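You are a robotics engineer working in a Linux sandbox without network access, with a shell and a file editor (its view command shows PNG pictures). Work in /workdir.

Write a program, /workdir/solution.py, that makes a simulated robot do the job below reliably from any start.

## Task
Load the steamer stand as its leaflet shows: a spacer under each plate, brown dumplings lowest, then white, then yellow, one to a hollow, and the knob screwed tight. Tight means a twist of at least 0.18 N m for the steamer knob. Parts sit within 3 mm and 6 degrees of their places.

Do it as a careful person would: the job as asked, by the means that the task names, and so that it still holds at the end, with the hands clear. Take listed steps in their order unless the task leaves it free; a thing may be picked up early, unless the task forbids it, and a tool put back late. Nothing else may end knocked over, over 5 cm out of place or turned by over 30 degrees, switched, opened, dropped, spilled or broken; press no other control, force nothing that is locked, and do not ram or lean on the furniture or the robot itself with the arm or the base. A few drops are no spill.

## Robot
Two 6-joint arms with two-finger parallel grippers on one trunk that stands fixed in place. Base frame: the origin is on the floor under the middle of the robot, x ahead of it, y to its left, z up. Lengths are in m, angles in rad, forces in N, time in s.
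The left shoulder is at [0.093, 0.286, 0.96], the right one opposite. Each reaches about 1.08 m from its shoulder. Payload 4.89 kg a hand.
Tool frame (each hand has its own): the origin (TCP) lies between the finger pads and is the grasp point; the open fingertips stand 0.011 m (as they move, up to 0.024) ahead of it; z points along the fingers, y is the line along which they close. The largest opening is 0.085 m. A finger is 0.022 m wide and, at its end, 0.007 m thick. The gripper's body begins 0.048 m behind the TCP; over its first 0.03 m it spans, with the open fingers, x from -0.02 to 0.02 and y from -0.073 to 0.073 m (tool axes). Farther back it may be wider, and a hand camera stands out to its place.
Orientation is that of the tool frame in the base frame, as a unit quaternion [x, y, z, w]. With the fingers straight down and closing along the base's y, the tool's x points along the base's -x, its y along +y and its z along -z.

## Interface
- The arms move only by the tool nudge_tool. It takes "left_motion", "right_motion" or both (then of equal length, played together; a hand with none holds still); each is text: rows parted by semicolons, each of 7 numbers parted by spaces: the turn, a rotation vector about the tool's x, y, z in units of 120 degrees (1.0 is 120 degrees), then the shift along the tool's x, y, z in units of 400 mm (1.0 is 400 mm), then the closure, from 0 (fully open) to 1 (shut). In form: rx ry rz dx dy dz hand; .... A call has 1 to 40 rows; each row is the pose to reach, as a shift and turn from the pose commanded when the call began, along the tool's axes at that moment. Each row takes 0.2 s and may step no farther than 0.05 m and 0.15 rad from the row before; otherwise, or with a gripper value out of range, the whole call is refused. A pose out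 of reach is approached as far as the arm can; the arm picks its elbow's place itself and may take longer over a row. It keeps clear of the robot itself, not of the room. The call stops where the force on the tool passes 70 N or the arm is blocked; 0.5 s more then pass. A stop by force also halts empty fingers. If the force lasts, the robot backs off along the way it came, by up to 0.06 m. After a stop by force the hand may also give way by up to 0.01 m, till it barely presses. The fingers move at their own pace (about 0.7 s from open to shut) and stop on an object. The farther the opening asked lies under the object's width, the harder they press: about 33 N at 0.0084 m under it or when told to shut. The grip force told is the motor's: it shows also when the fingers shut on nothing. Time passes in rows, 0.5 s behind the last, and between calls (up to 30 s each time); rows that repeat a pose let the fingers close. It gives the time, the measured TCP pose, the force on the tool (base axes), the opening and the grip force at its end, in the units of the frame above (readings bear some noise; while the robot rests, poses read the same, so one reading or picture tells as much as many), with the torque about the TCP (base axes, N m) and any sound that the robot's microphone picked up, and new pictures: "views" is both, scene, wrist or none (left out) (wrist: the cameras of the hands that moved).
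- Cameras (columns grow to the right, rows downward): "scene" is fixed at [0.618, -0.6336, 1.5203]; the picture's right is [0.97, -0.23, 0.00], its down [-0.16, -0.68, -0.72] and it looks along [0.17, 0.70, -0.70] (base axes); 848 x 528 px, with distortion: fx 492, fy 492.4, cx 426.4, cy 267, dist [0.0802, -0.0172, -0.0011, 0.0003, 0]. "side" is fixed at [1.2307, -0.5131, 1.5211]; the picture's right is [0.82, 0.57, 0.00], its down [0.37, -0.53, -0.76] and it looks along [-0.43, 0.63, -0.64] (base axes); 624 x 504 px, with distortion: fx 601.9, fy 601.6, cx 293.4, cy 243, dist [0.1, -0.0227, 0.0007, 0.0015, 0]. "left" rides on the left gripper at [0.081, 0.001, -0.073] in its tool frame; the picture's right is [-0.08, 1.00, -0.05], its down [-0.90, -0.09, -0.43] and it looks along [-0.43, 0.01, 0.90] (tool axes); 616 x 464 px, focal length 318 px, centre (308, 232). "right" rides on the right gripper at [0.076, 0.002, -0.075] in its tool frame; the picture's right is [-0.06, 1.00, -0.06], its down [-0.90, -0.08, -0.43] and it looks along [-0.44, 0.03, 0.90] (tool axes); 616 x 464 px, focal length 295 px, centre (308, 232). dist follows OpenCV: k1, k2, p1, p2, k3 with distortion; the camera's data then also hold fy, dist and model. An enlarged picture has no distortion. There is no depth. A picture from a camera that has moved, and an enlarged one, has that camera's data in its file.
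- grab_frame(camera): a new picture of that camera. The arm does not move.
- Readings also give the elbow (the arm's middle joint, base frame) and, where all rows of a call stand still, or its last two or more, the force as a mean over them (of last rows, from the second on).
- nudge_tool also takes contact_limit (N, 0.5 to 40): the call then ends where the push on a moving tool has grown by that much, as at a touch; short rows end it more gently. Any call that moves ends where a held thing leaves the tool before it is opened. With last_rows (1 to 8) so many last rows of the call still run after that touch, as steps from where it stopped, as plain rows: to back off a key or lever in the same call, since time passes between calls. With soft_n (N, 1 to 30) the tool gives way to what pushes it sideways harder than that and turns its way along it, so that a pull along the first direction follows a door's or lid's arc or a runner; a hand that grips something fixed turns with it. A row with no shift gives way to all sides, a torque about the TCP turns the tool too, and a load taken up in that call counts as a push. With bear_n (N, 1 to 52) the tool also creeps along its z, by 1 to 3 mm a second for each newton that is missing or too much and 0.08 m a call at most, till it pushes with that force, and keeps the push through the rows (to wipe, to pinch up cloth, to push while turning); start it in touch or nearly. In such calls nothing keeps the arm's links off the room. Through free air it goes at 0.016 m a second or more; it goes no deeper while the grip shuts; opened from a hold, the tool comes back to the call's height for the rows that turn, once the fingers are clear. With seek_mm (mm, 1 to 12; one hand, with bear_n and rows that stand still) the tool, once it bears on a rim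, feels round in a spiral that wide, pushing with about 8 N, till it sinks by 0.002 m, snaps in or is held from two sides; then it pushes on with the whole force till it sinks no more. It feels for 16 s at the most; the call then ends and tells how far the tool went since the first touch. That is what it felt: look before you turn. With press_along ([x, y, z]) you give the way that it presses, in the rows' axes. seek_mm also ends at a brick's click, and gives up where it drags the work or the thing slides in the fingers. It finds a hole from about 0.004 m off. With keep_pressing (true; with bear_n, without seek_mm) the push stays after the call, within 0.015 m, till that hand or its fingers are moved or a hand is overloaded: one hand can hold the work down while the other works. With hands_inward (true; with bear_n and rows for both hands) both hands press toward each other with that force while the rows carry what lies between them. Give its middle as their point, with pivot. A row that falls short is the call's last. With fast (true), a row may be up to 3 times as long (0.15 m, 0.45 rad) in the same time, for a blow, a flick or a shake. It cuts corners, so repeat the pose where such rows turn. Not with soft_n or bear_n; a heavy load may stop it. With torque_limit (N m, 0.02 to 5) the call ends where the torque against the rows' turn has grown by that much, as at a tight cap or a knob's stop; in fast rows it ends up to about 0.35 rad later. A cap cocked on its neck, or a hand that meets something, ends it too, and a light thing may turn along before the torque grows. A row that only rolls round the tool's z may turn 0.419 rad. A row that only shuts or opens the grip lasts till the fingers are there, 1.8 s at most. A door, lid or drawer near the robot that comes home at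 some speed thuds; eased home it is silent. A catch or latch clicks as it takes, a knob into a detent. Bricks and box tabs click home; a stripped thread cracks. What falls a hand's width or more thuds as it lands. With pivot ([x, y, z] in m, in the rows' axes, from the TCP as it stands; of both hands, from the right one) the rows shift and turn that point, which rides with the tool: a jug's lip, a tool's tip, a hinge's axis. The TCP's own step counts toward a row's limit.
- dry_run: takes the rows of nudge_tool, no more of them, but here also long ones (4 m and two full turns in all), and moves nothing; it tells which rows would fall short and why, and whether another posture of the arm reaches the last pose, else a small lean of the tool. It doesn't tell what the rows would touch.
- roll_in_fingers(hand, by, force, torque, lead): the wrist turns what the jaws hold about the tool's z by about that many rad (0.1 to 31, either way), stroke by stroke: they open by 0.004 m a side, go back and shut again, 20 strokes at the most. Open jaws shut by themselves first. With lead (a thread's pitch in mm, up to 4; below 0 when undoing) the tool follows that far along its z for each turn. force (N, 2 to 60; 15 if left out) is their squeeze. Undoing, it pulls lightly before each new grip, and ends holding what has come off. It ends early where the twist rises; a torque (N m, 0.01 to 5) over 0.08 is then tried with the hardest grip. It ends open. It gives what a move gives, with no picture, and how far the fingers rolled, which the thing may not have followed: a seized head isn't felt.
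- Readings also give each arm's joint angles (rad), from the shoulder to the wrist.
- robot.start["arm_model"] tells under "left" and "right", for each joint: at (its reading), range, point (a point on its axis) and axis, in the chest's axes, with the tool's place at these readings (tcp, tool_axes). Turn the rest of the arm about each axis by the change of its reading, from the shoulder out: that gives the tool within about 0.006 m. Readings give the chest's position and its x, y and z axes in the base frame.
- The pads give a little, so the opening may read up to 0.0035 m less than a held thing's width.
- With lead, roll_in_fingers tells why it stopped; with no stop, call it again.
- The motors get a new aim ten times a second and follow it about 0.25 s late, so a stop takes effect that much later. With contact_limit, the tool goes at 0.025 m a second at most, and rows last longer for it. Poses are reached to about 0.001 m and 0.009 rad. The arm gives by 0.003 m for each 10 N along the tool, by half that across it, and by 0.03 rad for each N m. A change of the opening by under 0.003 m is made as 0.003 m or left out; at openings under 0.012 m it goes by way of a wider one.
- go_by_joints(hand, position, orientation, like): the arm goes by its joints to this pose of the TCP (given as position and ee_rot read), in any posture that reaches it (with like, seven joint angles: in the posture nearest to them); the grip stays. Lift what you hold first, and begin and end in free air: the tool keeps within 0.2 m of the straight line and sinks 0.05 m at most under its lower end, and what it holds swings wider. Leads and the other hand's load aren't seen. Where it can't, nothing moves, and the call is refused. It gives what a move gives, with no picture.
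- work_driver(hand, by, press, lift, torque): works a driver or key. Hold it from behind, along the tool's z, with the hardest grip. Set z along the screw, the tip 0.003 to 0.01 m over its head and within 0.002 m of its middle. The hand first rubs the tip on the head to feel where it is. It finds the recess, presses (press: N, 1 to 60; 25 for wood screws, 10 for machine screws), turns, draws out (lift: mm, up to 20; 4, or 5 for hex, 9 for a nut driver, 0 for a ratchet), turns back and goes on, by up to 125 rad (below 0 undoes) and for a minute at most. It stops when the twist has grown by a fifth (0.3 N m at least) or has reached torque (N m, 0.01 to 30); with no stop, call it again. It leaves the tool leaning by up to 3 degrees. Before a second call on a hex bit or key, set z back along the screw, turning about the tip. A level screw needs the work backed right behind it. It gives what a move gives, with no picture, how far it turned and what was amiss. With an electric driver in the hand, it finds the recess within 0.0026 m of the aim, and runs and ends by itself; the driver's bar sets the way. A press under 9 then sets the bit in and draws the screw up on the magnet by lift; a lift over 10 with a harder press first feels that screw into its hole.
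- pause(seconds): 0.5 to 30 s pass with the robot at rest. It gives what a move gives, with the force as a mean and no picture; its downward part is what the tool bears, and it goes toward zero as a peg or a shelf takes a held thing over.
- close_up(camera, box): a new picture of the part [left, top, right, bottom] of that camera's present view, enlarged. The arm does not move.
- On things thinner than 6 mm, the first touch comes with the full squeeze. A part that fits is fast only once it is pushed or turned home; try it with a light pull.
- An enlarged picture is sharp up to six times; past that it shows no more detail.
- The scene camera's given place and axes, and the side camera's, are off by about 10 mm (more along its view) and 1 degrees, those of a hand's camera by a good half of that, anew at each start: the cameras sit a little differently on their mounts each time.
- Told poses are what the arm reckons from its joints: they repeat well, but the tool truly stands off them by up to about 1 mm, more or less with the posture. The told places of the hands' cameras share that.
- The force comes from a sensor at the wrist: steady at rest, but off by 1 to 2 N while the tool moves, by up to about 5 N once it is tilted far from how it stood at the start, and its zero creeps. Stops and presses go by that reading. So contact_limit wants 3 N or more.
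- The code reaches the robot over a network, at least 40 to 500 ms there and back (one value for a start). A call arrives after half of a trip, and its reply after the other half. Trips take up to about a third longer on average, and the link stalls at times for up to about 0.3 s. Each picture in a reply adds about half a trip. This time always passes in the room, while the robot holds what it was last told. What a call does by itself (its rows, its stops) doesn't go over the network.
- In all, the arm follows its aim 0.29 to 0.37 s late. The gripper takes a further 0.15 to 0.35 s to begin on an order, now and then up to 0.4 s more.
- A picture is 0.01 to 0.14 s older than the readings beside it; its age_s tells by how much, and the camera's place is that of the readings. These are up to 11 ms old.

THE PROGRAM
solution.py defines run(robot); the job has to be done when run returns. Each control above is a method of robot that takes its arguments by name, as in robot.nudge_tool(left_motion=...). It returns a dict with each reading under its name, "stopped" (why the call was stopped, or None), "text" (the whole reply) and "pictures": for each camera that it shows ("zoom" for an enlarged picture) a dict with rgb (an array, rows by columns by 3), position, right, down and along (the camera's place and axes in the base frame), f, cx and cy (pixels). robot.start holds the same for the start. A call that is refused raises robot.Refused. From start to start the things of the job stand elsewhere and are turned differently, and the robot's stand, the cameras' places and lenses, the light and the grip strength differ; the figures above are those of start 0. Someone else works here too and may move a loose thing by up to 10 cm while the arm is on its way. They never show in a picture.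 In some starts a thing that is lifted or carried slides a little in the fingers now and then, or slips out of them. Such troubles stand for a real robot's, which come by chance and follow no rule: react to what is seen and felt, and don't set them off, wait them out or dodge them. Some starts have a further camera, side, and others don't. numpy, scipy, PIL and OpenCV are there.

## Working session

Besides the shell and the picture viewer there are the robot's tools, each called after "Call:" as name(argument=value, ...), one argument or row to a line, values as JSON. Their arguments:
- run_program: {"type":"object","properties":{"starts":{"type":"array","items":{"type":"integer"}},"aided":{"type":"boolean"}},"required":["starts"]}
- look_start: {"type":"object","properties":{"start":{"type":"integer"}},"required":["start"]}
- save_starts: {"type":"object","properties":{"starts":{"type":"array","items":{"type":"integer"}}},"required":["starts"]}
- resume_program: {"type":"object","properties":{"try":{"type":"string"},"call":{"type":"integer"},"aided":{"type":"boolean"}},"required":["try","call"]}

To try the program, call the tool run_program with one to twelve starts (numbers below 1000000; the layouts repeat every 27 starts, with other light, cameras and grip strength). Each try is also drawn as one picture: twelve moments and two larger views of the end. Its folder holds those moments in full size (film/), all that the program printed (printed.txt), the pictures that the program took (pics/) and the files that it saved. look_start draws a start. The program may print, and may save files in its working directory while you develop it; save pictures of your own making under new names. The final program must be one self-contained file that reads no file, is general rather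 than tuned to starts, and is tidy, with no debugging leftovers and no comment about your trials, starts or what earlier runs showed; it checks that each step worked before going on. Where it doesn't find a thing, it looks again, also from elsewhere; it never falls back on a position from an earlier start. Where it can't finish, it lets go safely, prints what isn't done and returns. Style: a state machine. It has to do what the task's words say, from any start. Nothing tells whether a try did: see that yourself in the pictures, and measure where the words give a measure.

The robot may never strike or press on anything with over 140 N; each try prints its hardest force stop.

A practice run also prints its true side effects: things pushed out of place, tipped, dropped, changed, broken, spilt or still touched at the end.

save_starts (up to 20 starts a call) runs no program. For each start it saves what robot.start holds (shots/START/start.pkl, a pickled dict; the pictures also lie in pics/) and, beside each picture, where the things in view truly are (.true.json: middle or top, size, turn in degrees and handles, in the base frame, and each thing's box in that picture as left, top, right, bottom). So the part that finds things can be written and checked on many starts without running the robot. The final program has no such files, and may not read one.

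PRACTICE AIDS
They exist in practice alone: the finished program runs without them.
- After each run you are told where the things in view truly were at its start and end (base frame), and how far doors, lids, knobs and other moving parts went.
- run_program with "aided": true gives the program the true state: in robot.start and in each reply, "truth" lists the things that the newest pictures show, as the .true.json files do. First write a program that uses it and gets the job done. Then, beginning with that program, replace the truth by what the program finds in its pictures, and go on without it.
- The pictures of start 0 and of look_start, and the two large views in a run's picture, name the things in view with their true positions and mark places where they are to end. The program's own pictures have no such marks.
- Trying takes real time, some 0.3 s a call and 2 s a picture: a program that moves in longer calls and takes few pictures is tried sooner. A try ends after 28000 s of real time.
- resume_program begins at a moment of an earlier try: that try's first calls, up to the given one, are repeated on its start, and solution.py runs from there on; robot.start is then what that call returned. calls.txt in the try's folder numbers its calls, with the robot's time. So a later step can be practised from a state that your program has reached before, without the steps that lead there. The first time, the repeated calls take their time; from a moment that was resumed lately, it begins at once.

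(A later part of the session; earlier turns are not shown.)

```bash
cd /workdir/dev && cat src/60_job.py; cat hook2.py
```

```text
# ---------------------------------------------------------------- the job

class State(enum.Enum):
    CALIBRATE = enum.auto()
    SURVEY = enum.auto()
    PLAN = enum.auto()
    APPROACH = enum.auto()
    GRASP = enum.auto()
    CARRY = enum.auto()
    LOWER = enum.auto()
    SCREW = enum.auto()
    RELEASE = enum.auto()
    INSPECT = enum.auto()
    RECOVER = enum.auto()
    WITHDRAW = enum.auto()
    DONE = enum.auto()


# Views of the left hand, mirrored for the right one: x, y, height over the table, yaw and lean in degrees.
OVERVIEW = [(0.7, 0.5, 0.33, 0, -10), (0.87, 0.5, 0.32, 0, 0), (0.87, 0.16, 0.32, 0, 0), (0.7, 0.17, 0.33, 0, -10)]
SIDE_VIEWS = [(0.62, 0.45, 0.28, 30, 20), (0.88, 0.45, 0.34, 90, -10), (0.75, 0.33, 0.3, 140, 0),
              (0.8, 0.25, 0.28, -25, 36), (0.7, 0.2, 0.3, -65, 5), (0.88, 0.25, 0.34, -110, -10)]
SOFT_SQUEEZE = 3.6 * MM
THREAD_PITCH_MM = 1.25
MOST_SETBACKS_A_STEP = 6


class Job:
    """The state machine. Each state's method does its step, checks it and returns the next state."""

    def __init__(self, robot):
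        self.body = Body(robot)
        self.bench = self.planner = self.errand = self.hold = self.target = None
        self.stand_placed, self.setbacks = False, 0

    def run(self):
        state = State.CALIBRATE
        while state is not State.DONE:
            try:
                state = getattr(self, state.name.lower())()
            except (Setback, self.body.robot.Refused) as setback:
                print(f"{state.name.lower()}: {setback}")
                self.setbacks += 1
                state = State.DONE if state is State.WITHDRAW else State.RECOVER

    # ------------------------------------------------------------ moving and looking

    def look_from(self, views, table):
        pictures = []
        for arm in self.body.arms:
            arm.opening = FULL_GAP
        for x, y, height, yaw, lean in views:
            self.body.move({arm: [Pose((x, arm.side * y, table + height), attitude(arm.side * yaw * DEG, lean * DEG))]
                            for arm in self.body.arms}, settle=2)
            pictures += [arm.picture() for arm in self.body.arms]
        return pictures

    def travel(self, arm, goal):
        carries = self.hold and arm is self.errand.arm
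        route = (self.planner.route(arm, goal, self.errand.thing.at_pose(self.hold), [self.errand.thing])
                 if carries else self.planner.route(arm, goal))
        stopped = arm.move(*route, settle=1)
        if stopped or norm(arm.pose().at - arm.within_reach(goal).at) > 8 * MM:
            raise Setback(f"the {arm.name} arm did not arrive ({stopped})")

    def settle_at(self, arm, pose):
        """Takes the hand the last bit of the way."""
        miss = arm.pose().inverse() @ pose
        if (norm(miss.at) > 0.9 * MM or miss.tilt > 0.5 * DEG) and arm.move(pose, step=0.01, settle=1):
            raise Setback(f"the {arm.name} arm was stopped")

    def keep_watch(self, arm):
        """Takes the arm out of the way, with its camera on the stand."""
        at = np.array([0.52, arm.side * 0.5, self.bench.table + 0.34])
        sight = self.bench.stand.middle - at
        pose = Pose(at, attitude(bearing(sight), angle_between(unit(sight), -UP) - 30 * DEG))
        if norm(arm.pose().at - at) > 0.02 or angle_between(arm.pose().axis, pose.axis) > 10 * DEG:
            self.travel(arm, pose)

    def both_views(self, point, radius):
        arm = self.errand.arm
        return [arm.close_up(point, radius), self.body.other(arm).close_up(point, radius)]

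    def follow(self, seen):
        """Takes over where the errand's thing was seen, and moves the pick along; returns by how much."""
        errand = self.errand
        shift = seen.middle - errand.thing.middle
        errand.thing.pose, errand.pick = seen.pose, errand.pick.shifted(shift)
        return norm(shift)

    def measure_hold(self):
        """Sees how the thing sits in the fingers."""
        arm, thing = self.errand.arm, self.errand.thing
        tool = arm.pose()
        held = thing.at_pose(tool @ self.hold)
        if not thing.shape.soft and arm.gap() < thing.width - 5 * MM:
            self.hold = None
            raise Setback(f"the {thing.shape.name} is not in the fingers")
        rows = freedoms(slide=0.4 * MM, rise=0.8 * MM, tip=0.3 * DEG, spin=0.5 * DEG, axes=np.roll(tool.axes, 1, 1))
        pictures = self.both_views(held.middle, held.extent + 10 * MM)
        fit = Fit([held], pictures[:1], rows)
        if fit.quality < 0.2:
            raise Setback(f"the {thing.shape.name} is not seen in the fingers")

    def take_in(self, pictures):
        overview = Overview(pictures, self.bench.table)
        for arm in self.body.arms:
            arm.table_colour = np.median([colour for colour, picture in zip(overview.table_colours, pictures)
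                                          if picture.arm is arm], 0)
        self.bench.survey(overview)

    # ------------------------------------------------------------ states

    def calibrate(self):
        guess = self.body.left.base[2] - 0.2
        pictures = self.look_from([(0.68, y, 0.34, 0, -10) for y in (0.28, 0.48)], guess)
        table = np.mean([table_height_by_parallax(*pictures[k::2], guess) for k in (0, 1)])
        pictures += self.look_from(SIDE_VIEWS + OVERVIEW[:0:-1], table)
        table, misfit = calibrate(self.body.arms, pictures, table)
        if misfit > MM:
            raise Setback("the pictures of the table do not agree")
        self.bench = Bench(table)
        self.planner = Planner(self.body, self.bench)
        self.take_in(pictures)
        return State.PLAN

    def survey(self):
        self.take_in(self.look_from(OVERVIEW + SIDE_VIEWS[::-1] * (self.setbacks > 1), self.bench.table))
        return State.PLAN

    def plan(self):
        if not self.bench.still_to_load():
            return State.WITHDRAW
        self.errand = None if self.stand_placed else self.planner.stand_errand()
        self.stand_placed = self.errand is None
        self.errand = self.errand or self.planner.next_errand()
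        return State.APPROACH

    def approach(self):
        arm = self.errand.arm
        self.keep_watch(self.body.other(arm))
        self.travel(arm, self.errand.pick.shifted(HOVER * UP))
        arm.set_opening(self.errand.thing.width + 2 * FINGER_PLAY)
        thing = self.errand.thing
        self.pictures = [arm.close_up(thing.middle, thing.extent + 0.013)]
        quality, seen = self.bench.identify(thing, self.pictures, 8 * MM)
        if quality < SEEN:
            raise Setback(f"the {thing.shape.name} is not where it was")
        return State.PLAN if self.follow(seen) > 3 * MM else State.GRASP

    def grasp(self):
        arm, thing = self.errand.arm, self.errand.thing
        if arm.move(self.errand.pick, step=5 * MM, contact_limit=4):
            raise Setback(f"the hand met something on its way to the {thing.shape.name}")
        self.pictures.append(arm.close_up(thing.middle, thing.extent + 0.01))
        fit = Fit([thing], self.pictures, freedoms(slide=1.5 * MM, rise=MM), self.bench.things(without=[thing]))
        self.follow(fit.thing)
        self.settle_at(arm, self.errand.pick)
        hold = arm.pose().inverse() @ thing.pose
        arm.set_opening(thing.width - SOFT_SQUEEZE if thing.shape.soft else 0)
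        self.hold = hold.shifted((0, -hold.at[1], 0))
        arm.move(self.errand.pick.shifted(0.03 * UP), step=0.01, settle=1)
        self.measure_hold()
        return State.CARRY

    def carry(self):
        arm = self.errand.arm
        _, self.target = self.planner.placing(self.errand, self.hold)
        if not self.target:
            raise Setback(f"the {self.errand.thing.shape.name} sits too crooked in the fingers")
        self.travel(arm, self.planner.set_down(self.errand, self.hold, self.target)[1])
        self.measure_hold()
        self.settle_at(arm, self.planner.set_down(self.errand, self.hold, self.target)[1])
        return State.LOWER

    def lower(self):
        arm, thing = self.errand.arm, self.errand.thing
        pose, above = self.planner.set_down(self.errand, self.hold, self.target)
        stopped = None
        if self.errand.loads and not thing.shape.soft:
            stopped = arm.move(above.shifted(-0.018 * UP), step=2 * MM, contact_limit=4)
            if thing.shape is KNOB:
                return State.SCREW
        stopped = stopped or arm.move(pose, step=5 * MM, contact_limit=12 if self.errand.loads and not thing.shape.soft else 4)
        if arm.pose().at[2] > pose.at[2] + 3 * MM:
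            raise Setback(f"the {thing.shape.name} did not go down ({stopped})")
        return State.RELEASE

    def screw(self):
        arm = self.errand.arm
        for _ in range(5):
            self.body.call("roll_in_fingers", hand=arm.name, by=31, lead=THREAD_PITCH_MM, torque=0.25)
            arm.reckon(arm.told_pose())
            self.both_views(self.bench.stand.top, 0.06)
        return State.RELEASE

    def release(self):
        arm, thing = self.errand.arm, self.errand.thing
        arm.set_opening(thing.width + 2 * FINGER_PLAY)
        thing.pose, self.hold = self.target, None
        arm.move(arm.aim().shifted(HOVER * UP), step=0.02, settle=1)
        return State.INSPECT

    def inspect(self):
        bench, thing = self.bench, self.errand.thing
        if self.errand.loads:
            bench.loose.remove(thing)
            bench.stack.append(thing)
        if thing in bench.stack:
            pictures = self.both_views(bench.crown.middle, bench.crown.extent + 0.015)
            fit = Fit(bench.stack, pictures, freedoms(slide=4 * MM, spin=(bench.crown.shape is PLATE) * 6 * DEG))
            bench.stack = fit.things
            if thing.shape is not STAND:
                Fit([bench.stack[-1]], pictures, freedoms(slide=4 * MM, rise=3 * MM, tip=10 * DEG), bench.stack[:-1])
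        self.setbacks = 0
        return State.PLAN

    def recover(self):
        if self.setbacks > 2 or self.hold:
            return State.WITHDRAW
        if self.errand:
            self.keep_watch(self.errand.arm)
        return State.SURVEY if self.bench else State.CALIBRATE

    def withdraw(self):
        for arm in self.body.arms:
            self.keep_watch(arm)
        print("left to load:", len(self.bench.still_to_load()))
        return State.DONE


def run(robot):
    Job(robot).run()

import traceback as _tb
_NAMES={'steamer stand':STAND,'spacer tube':SPACER,'steamer plate':PLATE,'jaggery dumpling':BROWN,'rice dumpling':WHITE,'saffron dumpling':YELLOW,'steamer knob':KNOB}
_G={'state':'','k':0}
def _overlay(p,things,others,size=308):
    c=p.project(np.mean([t.middle for t in things],0)); r=min(max(max(t.extent for t in things)*p.pixels_per_metre(things[0].middle)*1.5,4),310); k=size/(2*r); o=np.clip(c,[r,min(r,232)],[616-r,max(464-r,232)])-r
    im=cv2.warpAffine(np.ascontiguousarray(p.rgb[...,::-1]),np.array([[k,0,-k*o[0]],[0,k,-k*o[1]]]),(size,size),flags=cv2.INTER_LINEAR)
    im=(255*(im/255.)**0.8).astype(np.uint8)
    for t in things:
        P,N=t.outline(p); v=visible(P,p,list(things)+list(others))
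        for u in (p.project(P[v])-o)*k: cv2.circle(im,tuple(int(x) for x in np.round(u*16)),14,(255,255,0),-1,cv2.LINE_AA,4)
    return im
def _vs_truth(t):
    c=[x for x in (_G['tap'].truth or []) if _NAMES.get(x['name']) is t.shape]
    if not c: return ''
    x=min(c,key=lambda x:norm(np.array(x['centre'])-t.middle)); d=(t.middle-x['centre'])*1e3
    return 'truth: d=%s tilt=%s'%(np.round(d,1),x.get('tilt')) if norm(d)<40 else ''
_fit0=Fit.__init__
def _fit(self,things,pictures,rows,others=(),*a,**kw):
    _fit0(self,things,pictures,rows,others,*a,**kw); _G['k']+=1; t=self.thing
    log('  fit%d %s%s q=%.2f at %s moved %s tilt %.1f'%(_G['k'],t.shape.name[:6],'+%d'%(len(things)-1) if len(things)>1 else '',self.quality,np.round(t.middle,4),np.round((t.middle-things[0].middle)*1e3,1),t.pose.tilt/DEG),_vs_truth(t))
    if pictures: cv2.imwrite('f%03d_%s_%s.jpg'%(_G['k'],_G['state'],t.shape.name[:5]),np.hstack([_overlay(p,self.things,others) for p in pictures[:2]]))
    ser=lambda L:[(x.shape.name,x.pose.at,x.pose.axes,x.scale) for x in L]
    _pk.dump(dict(k=_G['k'],state=_G['state'],things=ser(things),others=ser(others),rows=rows,pics=[p.n for p in pictures],out=ser(self.things),q=self.quality,truth=_G['tap'].truth),_G['fits']); _G['fits'].flush()
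Fit.__init__=_fit
_pic0=Picture.__init__
def _pic(self,*a): _pic0(self,*a); self.n=_G['tap'].n
Picture.__init__=_pic
def _wrap(name):
    f=getattr(Job,name)
    def g(self):
        _G['state']=name; t=_time.process_time(); log('%s  #%d t=%s'%(name.upper(),_G['tap'].n,self.body.readings['time_s']))
        try: r=f(self)
        except Exception as e: log('  !!',repr(e) if isinstance(e,Setback) else _tb.format_exc()); raise
        finally:
            if name in('calibrate','survey') and self.bench:
                b=self.bench; _pk.dump(dict(table=b.table,scale=b.scale,relief=np.float16(b.relief),room=np.float16(b.room),n=len(b.stack),things=[(x.shape.name,x.pose.at,x.pose.axes,x.scale) for x in b.things()],arms=[(a.mount_error.at,a.mount_error.axes,a.joint_errors,a.mount.at,a.mount.axes,a.table_colour) for a in self.body.arms]),open('bench%04d.pkl'%_G['tap'].n,'wb'))
        e=self.errand
        if name=='plan' and e: log('  ',e.arm.name,e.thing.shape.name,np.round(e.thing.middle,3),'att',np.round(attitude_angles(e.pick.axes)/DEG),'load' if e.loads else 'aside %s'%np.round(e.seats[0],3),'cpu %.1f'%(_time.process_time()-t))
        if name in('grasp','carry','lower'): log('   gap %.1f squeeze %.1f force %s att %s'%(e.arm.gap()*1e3,e.arm.squeeze(),e.arm.force(),np.round(attitude_angles(e.arm.pose().axes)/DEG,1)))
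        return r
    setattr(Job,name,g)
for _s in State:
    if _s is not State.DONE: _wrap(_s.name.lower())
def run(robot):
    _G['tap']=Tap(robot); _G['fits']=open('fits.pkl','wb'); Job(_G['tap']).run()
```

```bash
cd /workdir/dev && cat src/40_over.py src/50_plan.py
```

```text
# ---------------------------------------------------------------- finding things on the table

class Overview:
    """Several pictures laid over each other as seen from above."""

    def __init__(self, pictures, table):
        self.pictures, self.table, self.grid = pictures, table, Grid(1.5 * MM)
        self.layers, self.table_colours = [], []
        for picture in pictures:
            ground = picture.on_level(pixel_grid(picture)[2::4, 2::4], table)
            nearness = np.exp(-(norm(ground - picture.pose.at) / 0.45) ** 3)
            weight = nearness * visible(ground.reshape(-1, 3), picture, []).reshape(nearness.shape)
            weight = cv2.resize(cv2.erode(weight, np.ones((5, 5)), borderValue=0), picture.rgb.shape[1::-1])
            logs = log_colours(picture.rgb)
            self.table_colours.append(np.median(logs[table_mask(picture, table)], 0))
            self.layers.append(np.dstack([logs - self.table_colours[-1], weight]).astype(np.float32))

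    @functools.lru_cache(4)
    def blend(self, height, feature=lambda logs: logs):
        """The weighted mean of a feature of the pictures, on the level so high over the table."""
        total, weights = 0, 0.01
        for picture, layer in zip(self.pictures, self.layers):
            flat = self.grid.from_above(picture, layer, self.table + height)
            total += np.atleast_3d(feature(flat[..., :3])) * flat[..., 3:]
            weights += flat[..., 3:]
        return np.squeeze(total / weights)

    def ring_votes(self, edges, radius):
        """How well a circle of that radius about each cell lies on the edges."""
        steps = np.arange(-np.ceil(radius / self.grid.cell) - 3, np.ceil(radius / self.grid.cell) + 4)
        offsets = steps + 1j * steps[:, None]
        ring = np.exp(-(np.abs(offsets) - radius / self.grid.cell) ** 2)
        kernel = ring / ring.sum() * np.exp(2j * np.angle(offsets))
        return sum(cv2.filter2D(part(edges).copy(), -1, part(kernel).copy()) for part in (np.real, np.imag))

    def peaks(self, votes, apart, count):
        """The places of the best cells, best first."""
        best = votes >= ndimage.maximum_filter(votes, 2 * int(apart / self.grid.cell) + 1)
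        return self.grid.places()[best][np.argsort(-votes[best])[:count]]

    def nearest_pictures(self, point, things):
        showing = [picture for picture in self.pictures if visible(point[None], picture, things)[0]]
        return sorted(showing, key=lambda picture: norm(picture.pose.at - point))[:5]

    def scale(self):
        """The size of the set against its nominal one, by the rims of the plates."""
        rims = self.blend(12 * MM, edge_field)
        sizes = np.arange(0.85, 1.15, 0.014)
        votes = (self.ring_votes(rims, size * PLATE.radius) for size in sizes)
        return sizes[np.argmax([v[self.grid.index(self.peaks(v, 0.06, 3))].sum() for v in votes])]

    def votes(self, shape, scale, lift=0.0):
        """How much each cell looks like the middle of such a thing, standing so high over the table."""
        height, *radii = MM * scale * np.array(
            {STAND: (4, 67.5), PLATE: (12, 78), SPACER: (24, 10, 4.6), KNOB: (28, 15.2)}.get(shape, (16, 17.6)))
        edges = self.blend(lift + height, edge_field)
        votes = np.mean([self.ring_votes(edges, radius) for radius in radii], 0)
        if shape.tone is not None:
            colours = self.blend(lift + height)
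            if shape is KNOB:
                colours = colours - cv2.GaussianBlur(np.minimum(colours.mean(2), 0.2), (0, 0), 25)[..., None]
            votes += 0.7 * cv2.GaussianBlur(shape.likeness(colours), (0, 0), 4)
        return votes

    def surfaces(self):
        """Where the table lies bare, and where the tray's leaf is."""
        def bare(logs):
            hue = cv2.blur(np.diff(logs), (3, 3))
            return (norm(hue) < 0.09) & (logs.mean(2) < 0.6)

        def leaf(logs):
            return (logs[..., 1] - logs[..., 2] > 0.3) & (logs[..., 0] - logs[..., 1] < 0.05)

        tray = np.zeros(self.grid.size[::-1], np.uint8)
        green = largest_patch(self.blend(4 * MM, leaf) > 0.5)
        if green.any():
            corners = cv2.boxPoints(cv2.minAreaRect(cv2.findNonZero(green.astype(np.uint8))))
            cv2.fillConvexPoly(tray, np.round(corners).astype(np.int32), 1)
        return largest_patch(self.blend(0, bare) > 0.4), tray > 0


def largest_patch(mask):
    labels, count = ndimage.label(cv2.medianBlur(mask.astype(np.uint8), 5))
    return labels == 1 + np.argmax(np.bincount(labels.ravel())[1:]) if count else labels > 0


LOADING_ORDER = [shape for dumpling in DUMPLINGS for shape in (SPACER, PLATE, *[dumpling] * 4)] + [KNOB]
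LEAF_HEIGHT, TRAY_HEIGHT, TRAY_BORDER = 4 * MM, 9 * MM, 24 * MM
CLEARLY_SEEN, SEEN = 0.47, 0.33


class Bench:
    """What is known of the table: the stand with what is on it (stack), and the loose things."""

    def __init__(self, table):
        self.table, self.scale, self.stack, self.loose = table, None, [], []
        self.grid = self.relief = self.room = None

    @property
    def stand(self):
        return self.stack[0]

    @property
    def crown(self):
        """The highest plate on the stand, or the stand itself."""
        return [thing for thing in self.stack if thing.shape in (STAND, PLATE)][-1]

    def things(self, without=()):
        return [thing for thing in self.stack + self.loose if thing not in without]

    def still_to_load(self):
        return LOADING_ORDER[len(self.stack) - 1:]

    def seats(self):
        """Where the foot of the next thing may go."""
        if self.still_to_load()[0].soft:
            return [seat for seat in self.crown.pose.map(HOLLOWS * self.scale)
                    if all(norm(thing.pose.at - seat) > 10 * MM for thing in self.stack)]
        height = COLLAR_HEIGHT * self.scale + sum(t.height for t in self.stack if t.shape in (SPACER, PLATE))
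        return [self.stand.pose.at + height * UP]

    def ground(self, point):
        """The height of the table or the tray's leaf under the point."""
        return self.table + min(self.relief[self.grid.index(point)], LEAF_HEIGHT * self.scale)

    def survey(self, overview):
        """Finds the stand and the things that are still to be loaded."""
        self.grid, self.loose = overview.grid, []
        self.scale = self.scale or overview.scale()
        self.relief = np.zeros(self.grid.size[::-1])
        self.find_stand(overview)
        bare, leaf = overview.surfaces()
        for shape in (PLATE, *DUMPLINGS, SPACER, KNOB):
            self.chart(bare, leaf)
            self.find_loose(overview, shape)
        self.chart(bare, leaf)

    def chart(self, bare, leaf):
        """Maps how high the tray and what stands behind the free table rise, and how far they are."""
        def distance_to(mask):
            return self.grid.cell * cv2.distanceTransform((~mask).astype(np.uint8), cv2.DIST_L2, 5)

        places, tray = self.grid.places(), distance_to(leaf) < TRAY_BORDER * self.scale
        known = bare | tray
        for thing in self.things():
            known |= norm(places - thing.middle[:2]) < thing.radius + 4 * MM
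        known = distance_to(distance_to(known) > 0.03) > 0.03
        holes, _ = ndimage.label(~known)
        known |= np.bincount(holes.ravel())[holes] * self.grid.cell ** 2 < 0.03
        self.relief = (3 * distance_to(known) * (places[..., 0] > 0.8)
                       + self.scale * np.where(leaf, LEAF_HEIGHT, tray * TRAY_HEIGHT))
        self.room = distance_to(tray | ~known) - distance_to(known)

    def find_stand(self, overview):
        first = not self.stack
        stack = self.stack or [Thing(STAND, Pose(UP * self.table), self.scale)]
        crown = stack[0] if first else self.crown
        votes = overview.votes(crown.shape, self.scale, crown.pose.at[2] - self.table)
        rows = freedoms(slide=6 * MM, spin=(crown.shape is PLATE) * 9 * DEG, grow=first * 0.02)
        fits = []
        for place in overview.peaks(votes, 0.04, 3):
            shift = np.r_[place - crown.pose.at[:2], 0]
            starts = stack[0].spins(90 * DEG, (15 if crown.shape is PLATE else 90) * DEG)
            fits.append(Fit(stack, overview.nearest_pictures(crown.middle + shift, []), rows,
                            starts=[start.shifted(shift) for start in starts]))
        best = max(fits, key=lambda fit: fit.quality)
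        if best.quality < SEEN:
            raise Setback("the stand is not seen")
        self.stack, self.scale = best.things, best.thing.scale

    def find_loose(self, overview, shape):
        wanted, found = self.still_to_load().count(shape), []
        if not wanted:
            return
        votes = overview.votes(shape, self.scale) * (self.room > -0.02 - 1.5 * shape.radius)
        for place in overview.peaks(votes, shape.radius, wanted + 8):
            ground = self.table if self.room[self.grid.index(place)] < 0 else self.ground(place)
            guess = Thing(shape, Pose((*place, ground)), self.scale)
            if all(thing.distance(guess.middle) > 6 * MM for thing in self.things() + [t for _, t in found]):
                found.append(self.identify(guess, overview.nearest_pictures(guess.middle, self.stack), 8 * MM))
            if sum(quality > CLEARLY_SEEN for quality, _ in found) == wanted:
                break
        found.sort(key=lambda pair: -pair[0])
        self.loose += [thing for quality, thing in found[:wanted] if quality > SEEN]

    def identify(self, guess, pictures, doubt):
        """Looks for the thing near the guess; returns how surely it is there, and the thing as it lies."""
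        others = self.things(without=[guess])
        rows = freedoms(slide=doubt, spin=(guess.shape is PLATE) * 9 * DEG)
        fit = Fit([guess], pictures, rows, others, guess.spins(90 * DEG, 15 * DEG) if guess.shape is PLATE else None)
        return fit.quality * min(colour_match(fit.thing, pictures, others) / 0.25, 1), fit.thing


# ---------------------------------------------------------------- planning

HOVER = 0.06
FINGER_PLAY = 5 * MM
HOLLOW_DEPTH = 9.4 * MM
ANY_LEAN = np.array([0, 15, -15, 28, -28, 37, -37, 45, -45, -52]) * DEG


@dataclasses.dataclass
class Errand:
    """One arm takes a thing to one of the seats, which are on the stand if it loads, else on the table."""
    arm: Arm
    thing: Thing
    pick: Pose
    seats: list
    loads: bool


def loading_leans(shape):
    """The leans of the hand against the thing's axis at which it can be loaded, best first."""
    if shape.soft:
        return np.array([0, 8, -8, 16, -16, 24, -24, 32]) * DEG
    return np.array([0] if shape is KNOB else [38, 35, 43]) * DEG


def grips(thing, leans):
    """Poses of the tool on the thing, each with its lean, its height and a cost."""
    for lean, (rank, height) in itertools.product(leans, enumerate(thing.shape.grips * thing.scale)):
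        axes, bite = attitude(0, lean), 9 * MM
        pinch = UP * (height + 0.011 * abs(np.sin(lean)) + bite * np.cos(lean))
        grip = Pose(pinch - axes[:, 2] * (fingertip(thing.width) - bite), axes)
        for pose in thing.spins(2 * np.pi, (15 if thing.shape.soft else 10) * DEG):
            yield pose @ grip, (lean, height), (15 if thing.shape.soft else 6) * abs(lean - leans[0]) + 8 * rank


class Planner:
    """Chooses grips, places and routes at which the arms keep clear of everything known."""

    def __init__(self, body, bench):
        self.body, self.bench = body, bench

    def clearances(self, balls, things):
        """How far the balls keep from the ground and from each thing near them."""
        points, radii, bench = balls[:, :3], balls[:, 3], self.bench
        ground = bench.table + np.minimum(bench.relief[bench.grid.index(points)], 0.32)
        gaps = [np.min(points[:, 2] - radii - ground)]
        for thing, distances in zip(things, cdist([thing.middle for thing in things] + [UP], points) - radii):
            near = distances < thing.extent + 0.02
            if near.any():
                gaps.append(np.min(thing.distance(points[near]) - radii[near]))
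        return np.array(gaps)

    def strain(self, arm, pose, thing, things, rise=HOVER):
        """The cost of having the hand at this pose, opened round the thing; infinite where it cannot be."""
        if pose.axis[2] > -0.5 or not (arm.reaches(pose) and arm.reaches(pose.shifted(rise * UP))):
            return np.inf
        gap = thing.width + 2 * FINGER_PLAY
        ahead = pose.shifted(pose.axis * (fingertip(thing.width) - fingertip(gap)))
        gaps = self.clearances(arm.balls(ahead, gap), things) / MM
        if gaps.min() < 0.5:
            return np.inf
        yaw = bearing(-pose.axes[:, 0])
        return np.sum(np.maximum(8 - gaps, 0) ** 2) / 6 + 1.2 * abs(wrap(yaw - arm.azimuth(pose)))

    def picks(self, arm, thing, leans, things):
        """The grips that the arm can take: (cost, pose, kind of grip)."""
        if norm(level(thing.middle - arm.base)) < 1.12:
            for pose, kind, cost in grips(thing, leans):
                cost += self.strain(arm, pose, thing, things)
                if cost < np.inf:
                    yield cost, pose, kind

    def set_down(self, errand, hold, upright):
        """The tool's pose that has the held thing at that upright pose, and the pose it comes down from."""
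        thing, pose = errand.thing, upright @ hold.inverse()
        floor = upright.at[2] + (errand.loads and thing.shape.soft) * HOLLOW_DEPTH * thing.scale
        tips = pose.map(np.array([(side * 0.011, 0, fingertip(thing.width)) for side in (1, -1)]))
        pose = pose.shifted(UP * max(floor + 1.5 * MM - tips[:, 2].min(), 0.4 * MM))
        over_rod = errand.loads and not thing.shape.soft
        return pose, pose.shifted(UP * (self.bench.stand.top[2] + 8 * MM - upright.at[2] if over_rod else 0.045))

    def placing(self, errand, hold):
        """The best upright pose for the held thing on one of its seats, with its cost."""
        thing, crown = errand.thing, self.bench.crown
        things, best = self.bench.things(without=[thing]), (np.inf, None)
        in_line = errand.loads and thing.shape is PLATE and crown.shape is PLATE
        for step, extra in [(90, 0), (10, 20)] if in_line else [(15, 0)]:
            for seat in errand.seats:
                for upright in thing.at_pose(Pose(seat, crown.pose.axes)).spins(2 * np.pi, step * DEG):
                    pose, above = self.set_down(errand, hold, upright)
                    cost = extra + self.strain(errand.arm, pose, thing, things, above.at[2] + 0.02 - pose.at[2])
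                    if cost < best[0]:
                        best = cost, upright
            if best[1]:
                break
        return best

    def errand(self, candidates, seats, loads):
        """The cheapest way to take one of the things to one of the seats, or None."""
        options = []
        for arm, thing in itertools.product(self.body.arms, candidates):
            leans = loading_leans(thing.shape) if loads else ANY_LEAN
            stretch = 12 * norm(level(thing.middle - arm.base))
            options += [(cost + stretch, kind, Errand(arm, thing, pose, seats, loads))
                        for cost, pose, kind in self.picks(arm, thing, leans, self.bench.things(without=[thing]))]
        least, best, placings = np.inf, None, {}
        for cost, kind, errand in sorted(options, key=lambda option: option[0]):
            if cost >= least:
                break
            key = errand.arm, errand.pick if errand.thing.shape is PLATE and loads else kind
            if key not in placings:
                placings[key] = self.placing(errand, errand.pick.inverse() @ errand.thing.pose)[0]
            if cost + placings[key] < least:
                least, best = cost + placings[key], errand
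        return best

    def free_spots(self, thing, radius):
        """Places on the bare table with that much room about them for the thing."""
        bench = self.bench
        spots = np.array([(x, y, bench.table) for x in np.arange(0.5, 1, 0.015) for y in np.arange(-0.6, 0.5, 0.015)])
        free = bench.room[bench.grid.index(spots)] > radius
        for other in bench.things(without=[thing]):
            free &= norm(level(spots - other.middle)) > radius + other.radius + 0.06 * (other is bench.stand)
        return spots[free]

    def can_pick(self, arm, thing, things):
        return any(True for _ in self.picks(arm, thing, loading_leans(thing.shape), things))

    def stand_errand(self):
        """Moves the stand, if from another place the arms can load it with less handling; else None."""
        bench, stand = self.bench, self.bench.stand

        def awkwardness(spots, arm, thing):
            plumb = thing.shape not in (SPACER, PLATE)
            if norm(level(thing.middle - arm.base)) > (0.99 if plumb else 1.05):
                return np.ones(len(spots))
            return np.interp(norm(level(spots - arm.base)), (0.84, 0.89) if plumb else (0.88, 1.06), (0, 1))

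        spots = np.vstack([stand.pose.at, self.free_spots(stand, PLATE.radius * bench.scale + 0.012)])
        reach = np.min([norm(level(spots - arm.base)) for arm in self.body.arms], 0)
        costs = 50 * (reach > 0.865) + 2 * norm(spots - spots[0]) + 0.6 * (np.arange(len(spots)) > 0)
        for thing in bench.loose:
            costs += np.min([awkwardness(spots, arm, thing) for arm in self.body.arms], 0)
        options = []
        for k in spread_out(spots, costs, 0.04, 8):
            moved = stand.at_pose(Pose(spots[k]))
            blocked = sum(not any(self.can_pick(arm, thing, bench.things(without=[stand, thing]) + [moved])
                                  for arm in self.body.arms) for thing in bench.loose)
            options.append((costs[k] + 2 * blocked, k))
        for _, k in sorted(options):
            errand = self.errand([stand], [spots[k]], loads=False) if k else None
            if errand or not k:
                return errand
        return None

    def aside_errand(self, thing):
        """Sets the thing down at a place from which it can be loaded; None if that cannot be done."""
        loader = min(self.body.arms, key=lambda arm: norm(self.bench.stand.middle - arm.base))
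        spots = self.free_spots(thing, thing.radius + 0.025)
        costs = norm(spots - thing.middle) + sum(
            (8 if arm is loader else 2) * np.maximum(norm(level(spots - arm.base)) - 0.86, 0) for arm in self.body.arms)
        for k in spread_out(spots, costs, 0.05, 12):
            if self.can_pick(loader, thing.at_pose(Pose(spots[k])), self.bench.things(without=[thing])):
                errand = self.errand([thing], [spots[k]], loads=False)
                if errand:
                    return errand
        return None

    def next_errand(self):
        bench, shape = self.bench, self.bench.still_to_load()[0]
        candidates = [thing for thing in bench.loose if thing.shape is shape]
        if not candidates:
            raise Setback(f"no loose {shape.name} is seen")
        errand = self.errand(candidates, bench.seats(), loads=True)
        neighbours = sorted(bench.loose, key=lambda thing: min(norm(thing.middle - c.middle) for c in candidates))
        for thing in neighbours[:len(candidates) + 3]:
            errand = errand or self.aside_errand(thing)
        if not errand:
            raise Setback(f"no arm can take a {shape.name}")
        return errand

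    def route(self, arm, goal, load=None, without=()):
        """Waypoints to the goal at the least height that is clear; load is the held thing in the tool's frame."""
        start, things = arm.pose(), self.bench.things(without)
        cargo = load.pose.map(np.concatenate(load.shape.pieces)[::3] * load.scale) if load else np.zeros((0, 3))

        def clear(pose):
            balls = np.r_[arm.balls(pose, max(arm.gap(), arm.opening)), np.c_[pose.map(cargo), np.zeros(len(cargo))]]
            return self.clearances(balls, things).min() > 15 * MM

        for height in max(start.at[2], goal.at[2]) + np.arange(0, 0.32, 0.016):
            ends = start.at_height(height), goal.at_height(height)
            if height > self.bench.table + 0.33 or all(map(clear, arm.path(ends, 0.02, ends[0]))):
                break
        return [ends[0], ends[0], ends[1], ends[1], goal]


def spread_out(spots, costs, apart, count):
    """The indices of the cheapest spots that lie at least so far apart."""
    chosen = []
    for k in np.argsort(costs):
        if len(chosen) < count and all(norm(spots[k] - spots[other]) > apart for other in chosen):
            chosen.append(k)
    return chosen
```

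```bash
cd /workdir/dev && cat hook.py tape.py tp.py show.py ed.py; ls ../runs; ls ../runs/011_start24 | head -30
```

```text
# ======================= dev hook
import pickle as _pk, time as _time, sys as _sys
np.set_printoptions(precision=4, suppress=True, linewidth=200)
_LOG=open('log.txt','w')
def log(*a):
    print(*a,file=_LOG); _LOG.flush()
class Tap:
    """records every call and reply"""
    def __init__(s,r):
        s._r=r; s.start=r.start; s.Refused=r.Refused; s._f=open('tape.pkl','wb'); s.n=0; s.truth=r.start.get('truth'); s._dump('start',{},r.start)
    def _dump(s,name,kw,rep):
        rep=dict(rep)
        if rep.get('pictures'): rep['pictures']={k:{a:b for a,b in p.items() if a!='rgb'} for k,p in rep['pictures'].items()}
        _pk.dump((s.n,name,kw,rep),s._f); s._f.flush()
    def __getattr__(s,name):
        def f(**kw):
            rep=getattr(s._r,name)(**kw); s.n+=1; s._dump(name,kw,rep)
            if rep.get('truth'): s.truth=rep['truth']
            extra=[x[:150] for x in rep['text'].split('\n') if not x.startswith(('left_','right_','time_s','chest','left joints','right joints','taken')) and 'times; it has' not in x]
            if extra: log('   #%d %s t=%s:'%(s.n,name,rep.get('time_s')),' | '.join(x.split('; the commanded')[0] for x in extra))
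            return rep
        return f
from common import *
import types,sys
def load_src(parts=None):
    m=types.ModuleType('sol'); sys.modules['sol']=m
    for f in sorted(glob.glob('/workdir/dev/src/*.py')):
        exec(compile(open(f).read(),f,'exec'),m.__dict__)
    return m
def read_tape(d):
    T=[];f=open(d+'/tape.pkl','rb')
    while True:
        try: T.append(pickle.load(f))
        except Exception: break
    files=sorted((x for x in glob.glob(d+'/pics/*.png') if not os.path.basename(x).startswith('000_')),key=lambda x:int(os.path.basename(x).split('_')[0]))
    k=0
    for n,name,kw,rep in T:
        for c,p in (rep.get('pictures') or {}).items():
            if name=='start': p['file']=f'{d}/pics/000_{c}.png'
            else:
                while k<len(files) and not files[k].endswith(f'_{c}.png'): k+=1
                p['file']=files[k] if k<len(files) else None;k+=1
    return T
def withrgb(p): return dict(p,rgb=cv2.imread(p['file'])[...,::-1])
def offline(S,d):
    """body + list of (n, Picture maker)"""
    T=read_tape(d); st=dict(T[0][3]); st['pictures']={c:withrgb(p) for c,p in st['pictures'].items()}
    body=S.Body(types.SimpleNamespace(start=st)); P={}; rd=st
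    for n,name,kw,rep in T[1:]:
        if 'left_position' in rep: rd=rep
        if rep.get('pictures') and 'camera' in kw:
            def mk(rd=rd,kw=kw,rep=rep):
                body.readings=rd; p=S.Picture(getattr(body,kw['camera']),withrgb(list(rep['pictures'].values())[0])); p.truth=rep.get('truth'); return p
            P[n]=mk
    return body,P,T
def calibrated(S,d):
    body,P,T=offline(S,d); pics=[P[n]() for n in sorted(P)[:16]]; c=f'/workdir/dev/cache/{os.path.basename(d)}.pkl'
    if not os.path.exists(c):
        z=np.mean([S.table_height_by_parallax(pics[k],pics[k+2],0.77) for k in(0,1)]); z,e=S.calibrate(body.arms,pics,z)
        pickle.dump((z,[(a.mount_error,a.joint_errors,a.mount) for a in body.arms]),open(c,'wb'))
    z,A=pickle.load(open(c,'rb'))
    for a,v in zip(body.arms,A): a.mount_error,a.joint_errors,a.mount=v
    for p in pics: p.correct()
    return body,pics,z,P,T
NAMES={'steamer stand':'STAND','spacer tube':'SPACER','steamer plate':'PLATE','jaggery dumpling':'BROWN','rice dumpling':'WHITE','saffron dumpling':'YELLOW','steamer knob':'KNOB'}
def true_things(S,tr,k=None):
    k=k or [t for t in tr if t['name']=='steamer stand'][0]['size'][2]/0.1907
    return [S.Thing(getattr(S,NAMES[t['name']]),S.Pose([*t['centre'][:2],t['foot_top_z'][0]],S.turn(S.UP*t['yaw']*S.DEG)),k) for t in tr if t['name'] in NAMES]
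def overlay(S,p,things,others=(),crop=None,size=300,text=None):
    im=np.ascontiguousarray(p.rgb[...,::-1]); o=np.zeros(2); k=1
    if crop:
        c=p.project(things[0].middle); r=max(things[0].extent*p.pixels_per_metre(things[0].middle)*crop,4); k=size/(2*r); o=c-r
        im=cv2.warpAffine(im,np.array([[k,0,-k*o[0]],[0,k,-k*o[1]]]),(size,size),flags=cv2.INTER_CUBIC)
    im=gam(im,0.8)
    for t in things:
        P,N=t.outline(p); v=S.visible(P,p,list(things)+list(others))
        for u in (p.project(P[v])-o)*k: cv2.circle(im,tuple(int(x) for x in np.round(u*16)),20,(255,255,0),-1,cv2.LINE_AA,4)
    if text: cv2.putText(im,text,(4,24 if not crop else 16),0,0.8 if not crop else 0.5,(0,255,255),2 if not crop else 1)
    return im
def read_pk(f):
    f=open(f,'rb'); L=[]
    while True:
        try: L.append(pickle.load(f))
        except Exception: return L
class Run:
    def __init__(s,S,d):
        s.S=S; s.d=d=glob.glob('/workdir/runs/'+d)[0] if not d.startswith('/') else d; s.body,s.P,s.T=offline(S,d); s.SH={x.name:x for x in (S.STAND,S.SPACER,S.PLATE,S.KNOB,*S.DUMPLINGS)}
        s.b=b=pickle.load(open(sorted(glob.glob(d+'/bench*.pkl'))[0],'rb'))
        for a,v in zip(s.body.arms,b['arms']): a.mount_error,a.joint_errors,a.mount,a.table_colour=S.Pose(*v[:2]),v[2],S.Pose(*v[3:5]),v[5]
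        s.fits={f['k']:f for f in read_pk(d+'/fits.pkl')}; s.name=d.split('start')[-1]
    def things(s,L): return [s.S.Thing(s.SH[n],s.S.Pose(a,x),k) for n,a,x,k in L]
    def pics(s,L): return [s.P[n]() for n in L]
    def bench(s,i=0):
        S=s.S; b=pickle.load(open(sorted(glob.glob(s.d+'/bench*.pkl'))[i],'rb')); B=S.Bench(b['table']); B.scale,B.relief,B.room,B.grid=b['scale'],np.float64(b['relief']),np.float64(b['room']),S.Grid(0.0015)
        L=s.things(b['things']); B.stack,B.loose=L[:b['n']],L[b['n']:]; return B
    def true(s,f,t):
        c=[x for x in (f['truth'] or []) if getattr(s.S,NAMES.get(x['name'],'UP')) is t.shape]
        x=min(c,key=lambda x:np.linalg.norm(x['centre']-t.middle),default=None)
        return x if x and np.linalg.norm(x['centre']-t.middle)<0.03 else None
import sys
from tape import *
d,h,a,b=sys.argv[1:5]; T=read_tape(glob.glob('/workdir/runs/'+d)[0])
for n,name,kw,r in T:
    if int(a)<=n<=int(b) and h+'_position' in r: print(n,name[:5],{k:(v if 'motion' not in k else v.count(';')+1) for k,v in kw.items()},r['time_s'],r[h+'_position'],r.get(h+'_mean force',r[h+'_ft_force']),r[h+'_ft_torque'],r[h+'_finger_gap'],r[h+'_finger_force'])
import sys; sys.path.insert(0,'/workdir/dev')
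from common import *
fs=[f for p in sys.argv[1:] for f in sorted(glob.glob('/workdir/runs/'+p))]; ims=[]
for f in fs:
    im=cv2.imread(f); 
    if im.shape[:2]==(308,308): parts=[im]
    elif im.shape[:2]==(308,616): parts=[im[:,:308].copy(),im[:,308:].copy()]
    else: parts=[im]
    cv2.putText(parts[0],f.split('/')[3].split('start')[-1]+' '+os.path.basename(f)[:-4],(3,16),0,0.55,(0,255,255),1); ims+=parts
n=len(ims); c=min(n,6 if n<=24 else 8); sheet(ims,c,min(ims[0].shape[1],1850//c),'/workdir/pics/a.png')
class Ed:
    def __init__(s,f): s.f='/workdir/dev/'+f; s.s=open(s.f).read()
    def __enter__(s): return s
    def __exit__(s,t,*a):
        if t is None: open(s.f,'w').write(s.s)
    def rep(s,a,b):
        assert a in s.s,('missing',a); s.s=s.s.replace(a,b)
    def span(s,a,b,new):
        i=s.s.index(a); j=s.s.index(b,i+1) if b else len(s.s); s.s=s.s[:i]+new+s.s[j:]
003_start6
004_start6
005_start6
006_start17
006_start41
006_start6
007_start6
008_start0
008_start15
008_start17
008_start20
008_start24
008_start3
008_start5
008_start7
009_start15
009_start17
009_start24
010_start15
011_start15
011_start17
011_start24
011_start7
bench0033.pkl
calls.txt
f001_calibrate_stand.jpg
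f002_calibrate_stand.jpg
f003_calibrate_stand.jpg
f004_calibrate_plate.jpg
f005_calibrate_plate.jpg
f006_calibrate_plate.jpg
f007_calibrate_brown.jpg
f008_calibrate_brown.jpg
f009_calibrate_brown.jpg
f010_calibrate_brown.jpg
f011_calibrate_white.jpg
f012_calibrate_white.jpg
f013_calibrate_white.jpg
f014_calibrate_white.jpg
f015_calibrate_yello.jpg
f016_calibrate_yello.jpg
f017_calibrate_yello.jpg
f018_calibrate_yello.jpg
f019_calibrate_space.jpg
f020_calibrate_space.jpg
f021_calibrate_space.jpg
f022_calibrate_knob.jpg
f023_approach_stand.jpg
f024_grasp_stand.jpg
f025_grasp_stand.jpg
f026_carry_stand.jpg
f027_inspect_stand.jpg
f028_approach_space.jpg
```

```bash
cd /workdir/runs; sed -n '24,200p' 011_start24/log.txt | cut -c1-220; echo ------; sed -n '24,200p' 011_start17/log.txt | grep -v "fit[2-4][0-9] " | cut -c1-220
```

```text
PLAN  #33 t=34.2
   right stand [ 0.857 -0.073  0.829] att [10. -0.  0.] aside [ 0.725 -0.15   0.735] cpu 2.2
APPROACH  #33 t=34.2
  fit23 stand q=0.72 at [ 0.857  -0.0731  0.8285] moved [0.1 0.  0. ] tilt 0.0 truth: d=[ 0.  -0.1 -0.5] tilt=0
GRASP  #37 t=74.1
  fit24 stand q=0.74 at [ 0.8571 -0.0731  0.8289] moved [0.  0.  0.4] tilt 0.0 truth: d=[ 0.1 -0.1 -0.1] tilt=0
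  fit25 stand q=0.72 at [ 0.8571 -0.073   0.8585] moved [-0.3 -0.3 -0.2] tilt 0.2 truth: d=[ 0.1 -0.  -0.5] tilt=0
   gap 8.0 squeeze 34.8 force [ 0.2 -0.6 -9.4] att [ 9.7  0.  -0.1]
CARRY  #43 t=81.0
  fit26 stand q=0.72 at [ 0.7236 -0.1502  0.8735] moved [-1.1 -0.6 -0.1] tilt 1.8 truth: d=[ 0.6 -0.2  0.5] tilt=2
   gap 8.0 squeeze 35.0 force [ 0.13 -0.44 -8.61] att [10.1 -0.1  0.3]
LOWER  #46 t=83.7
   gap 8.0 squeeze 34.4 force [-0.3  0.1 -5.8] att [10.1  0.   0.2]
RELEASE  #47 t=86.5
INSPECT  #49 t=89.5
  fit27 stand q=0.70 at [ 0.7238 -0.1498  0.8285] moved [-1.2  0.2  0. ] tilt 0.0 truth: d=[-0.2  0.2 -0.5] tilt=0
PLAN  #51 t=89.5
   right spacer [ 0.74  -0.047  0.746] att [20. 38.  0.] load cpu 2.1
APPROACH  #51 t=89.5
  fit28 spacer q=0.82 at [ 0.7409 -0.0459  0.7464] moved [0.4 0.9 0. ] tilt 0.0 truth: d=[-0.1  0.1 -0.6] tilt=0
GRASP  #54 t=96.4
  fit29 spacer q=0.82 at [ 0.7405 -0.0461  0.7466] moved [-0.3 -0.2  0.3] tilt 0.0 truth: d=[-0.5 -0.1 -0.4] tilt=0
  fit30 spacer q=0.81 at [ 0.7394 -0.0463  0.7769] moved [-0.   0.1 -0.2] tilt 0.2 truth: d=[-0.6 -0.3 -0.1] tilt=0
   gap 18.4 squeeze 35.5 force [ 2.1  1.2 -0.8] att [20.  37.9 -0.2]
CARRY  #61 t=104.0
  fit31 spacer q=0.80 at [ 0.7237 -0.1506  0.9426] moved [ 0.2 -0.2  0. ] tilt 0.4 truth: d=[-1.3 -0.6 -0.4] tilt=0
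   gap 18.4 squeeze 35.3 force [2.  0.7 0.4] att [ 4.8 38.1  0.2]
LOWER  #64 t=107.4
   gap 18.4 squeeze 34.9 force [1.9 0.5 0.7] att [ 5.1 38.1 -0.4]
RELEASE  #66 t=117.7
INSPECT  #68 t=120.7
  fit32 stand+1 q=0.27 at [ 0.7224 -0.1497  0.8285] moved [-1.4  0.1  0. ] tilt 0.0 truth: d=[-18.6  25.3  -0.5] tilt=0
  fit33 spacer q=0.56 at [ 0.7243 -0.1503  0.7569] moved [ 1.9 -0.6 -1.7] tilt 5.6 truth: d=[-0.7 -0.3 -0.1] tilt=5
PLAN  #70 t=120.7
   left plate [0.699 0.404 0.749] att [15. 38.  0.] load cpu 0.3
APPROACH  #70 t=120.7
  fit34 plate q=0.66 at [0.6996 0.4038 0.7493] moved [1.  0.1 0. ] tilt 0.0 truth: d=[ 0.6 -0.2 -0.7] tilt=0
GRASP  #74 t=132.7
  fit35 plate q=0.64 at [0.6991 0.4037 0.7499] moved [-0.5 -0.1  0.6] tilt 0.0 truth: d=[ 0.1 -0.3 -0.1] tilt=0
  fit36 plate q=0.59 at [0.6987 0.4039 0.7798] moved [-0.1  0.   0.3] tilt 0.0 truth: d=[ 0.7 -0.1 -0.2] tilt=0
   gap 21.6 squeeze 34.7 force [-0.2 -0.6 -0.5] att [14.8 37.8  0.1]
CARRY  #80 t=139.3
  fit37 plate q=0.58 at [ 0.7212 -0.1504  0.9457] moved [-0.2  0.   0.5] tilt 0.4 truth: d=[ 0.2 -0.4  0.7] tilt=0
   gap 21.6 squeeze 34.8 force [-0.2  0.2 -0.2] att [-35.1  38.2   0.2]
LOWER  #84 t=146.2
   #85 nudge_tool t=148.6: stopped in row 9 (left hand): the force on the tool changed by as much as was asked
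  !! Setback("the plate did not go down (stopped in row 9 (left hand): the force on the tool changed by as much as was asked; the commanded pose now lies on the row's line, as far along as the tool got)")
RECOVER  #85 t=148.6
WITHDRAW  #85 t=148.6
------
PLAN  #33 t=36.9
   left stand [0.853 0.047 0.852] att [-20.  15.   0.] aside [0.755 0.045 0.749] cpu 3.1
APPROACH  #33 t=36.9
  !! Setback('the stand is not where it was')
RECOVER  #37 t=77.1
SURVEY  #38 t=82.3
PLAN  #50 t=94.2
   left stand [0.774 0.075 0.852] att [-20.  -0.   0.] aside [0.755 0.045 0.749] cpu 3.3
APPROACH  #50 t=94.2
GRASP  #54 t=114.5
   gap 8.4 squeeze 38.8 force [  0.7   0.5 -11.2] att [-19.9  -0.2   0.1]
CARRY  #60 t=121.5
   gap 8.4 squeeze 38.5 force [ -0.47   0.02 -10.59] att [-19.9  -0.2   0.1]
LOWER  #63 t=123.9
   gap 8.4 squeeze 38.8 force [ -0.4  -0.3 -10.4] att [-19.9  -0.2   0.1]
RELEASE  #64 t=126.9
INSPECT  #66 t=130.0
  fit50 stand q=0.72 at [0.7556 0.0452 0.8521] moved [0.6 0.2 0. ] tilt 0.0 truth: d=[0.6 0.2 0.1] tilt=0
PLAN  #68 t=130.0
   right spacer [ 0.675 -0.264  0.762] att [-0. 38.  0.] load cpu 3.1
APPROACH  #68 t=130.0
  fit51 spacer q=0.84 at [ 0.6746 -0.2644  0.7624] moved [-0.  -0.2  0. ] tilt 0.0 truth: d=[ 0.6  0.6 -0.6] tilt=0
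GRASP  #72 t=144.8
  fit52 spacer q=0.85 at [ 0.6742 -0.2645  0.7626] moved [-0.3 -0.1  0.2] tilt 0.0 truth: d=[ 0.2  0.5 -0.4] tilt=0
  fit53 spacer q=0.85 at [ 0.6731 -0.2648  0.7927] moved [-0.7 -0.2 -0.3] tilt 0.6 truth: d=[-0.9  0.2 -0.3] tilt=1
   gap 19.9 squeeze 38.5 force [ 1.4 -1.3 -4.2] att [-0.2 37.8  0.3]
CARRY  #78 t=151.8
  fit54 spacer q=0.79 at [0.7549 0.0447 0.9755] moved [-0.5 -0.3 -0.4] tilt 0.9 truth: d=[-0.1 -0.3  0.5] tilt=1
   gap 19.9 squeeze 38.3 force [ 1.7 -0.8 -1.8] att [30.2 38.3 -0.3]
LOWER  #81 t=156.4
   gap 19.9 squeeze 38.8 force [ 0.8 -0.3 -1.6] att [30.2 38.3 -0.3]
RELEASE  #83 t=167.7
INSPECT  #85 t=170.8
  fit55 stand+1 q=0.65 at [0.7555 0.0455 0.8521] moved [-0.1  0.3  0. ] tilt 0.0 truth: d=[0.5 0.5 0.1] tilt=0
  fit56 spacer q=0.62 at [0.7556 0.0455 0.7751] moved [ 0.1  0.  -0.6] tilt 0.7 truth: d=[ 0.6  0.5 -0.9] tilt=0
PLAN  #87 t=170.8
   left plate [0.715 0.444 0.766] att [16. 38.  0.] load cpu 0.3
APPROACH  #87 t=170.8
  fit57 plate q=0.63 at [0.7156 0.4439 0.7656] moved [ 0.9 -0.3  0. ] tilt 0.0 truth: d=[ 0.6 -0.1 -0.4] tilt=0
GRASP  #91 t=183.8
  fit58 plate q=0.63 at [0.7148 0.4437 0.7665] moved [-0.8 -0.2  0.9] tilt 0.0 truth: d=[-0.2 -0.3  0.5] tilt=0
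  fit59 plate q=0.60 at [0.7153 0.4435 0.7969] moved [0.9 0.3 0.1] tilt 0.4 truth: d=[0.3 0.5 0.9] tilt=0
   gap 22.7 squeeze 38.5 force [-2.1  2.7 -1.6] att [15.9 38.2 -0. ]
CARRY  #98 t=191.8
  fit60 plate q=0.55 at [0.7572 0.0452 0.9795] moved [ 1.  -0.4  0.2] tilt 0.0 truth: d=[0.2 0.2 0.5] tilt=0
   gap 22.7 squeeze 39.0 force [-2.19  2.13 -1.16] att [-15.   38.2  -0.3]
LOWER  #101 t=196.9
   #102 nudge_tool t=199.7: stopped in row 8 (left hand): the force on the tool changed by as much as was asked
  !! Setback("the plate did not go down (stopped in row 8 (left hand): the force on the tool changed by as much as was asked; the commanded pose now lies on the row's line, as far along as the tool got)")
RECOVER  #102 t=199.7
WITHDRAW  #102 t=199.7
```

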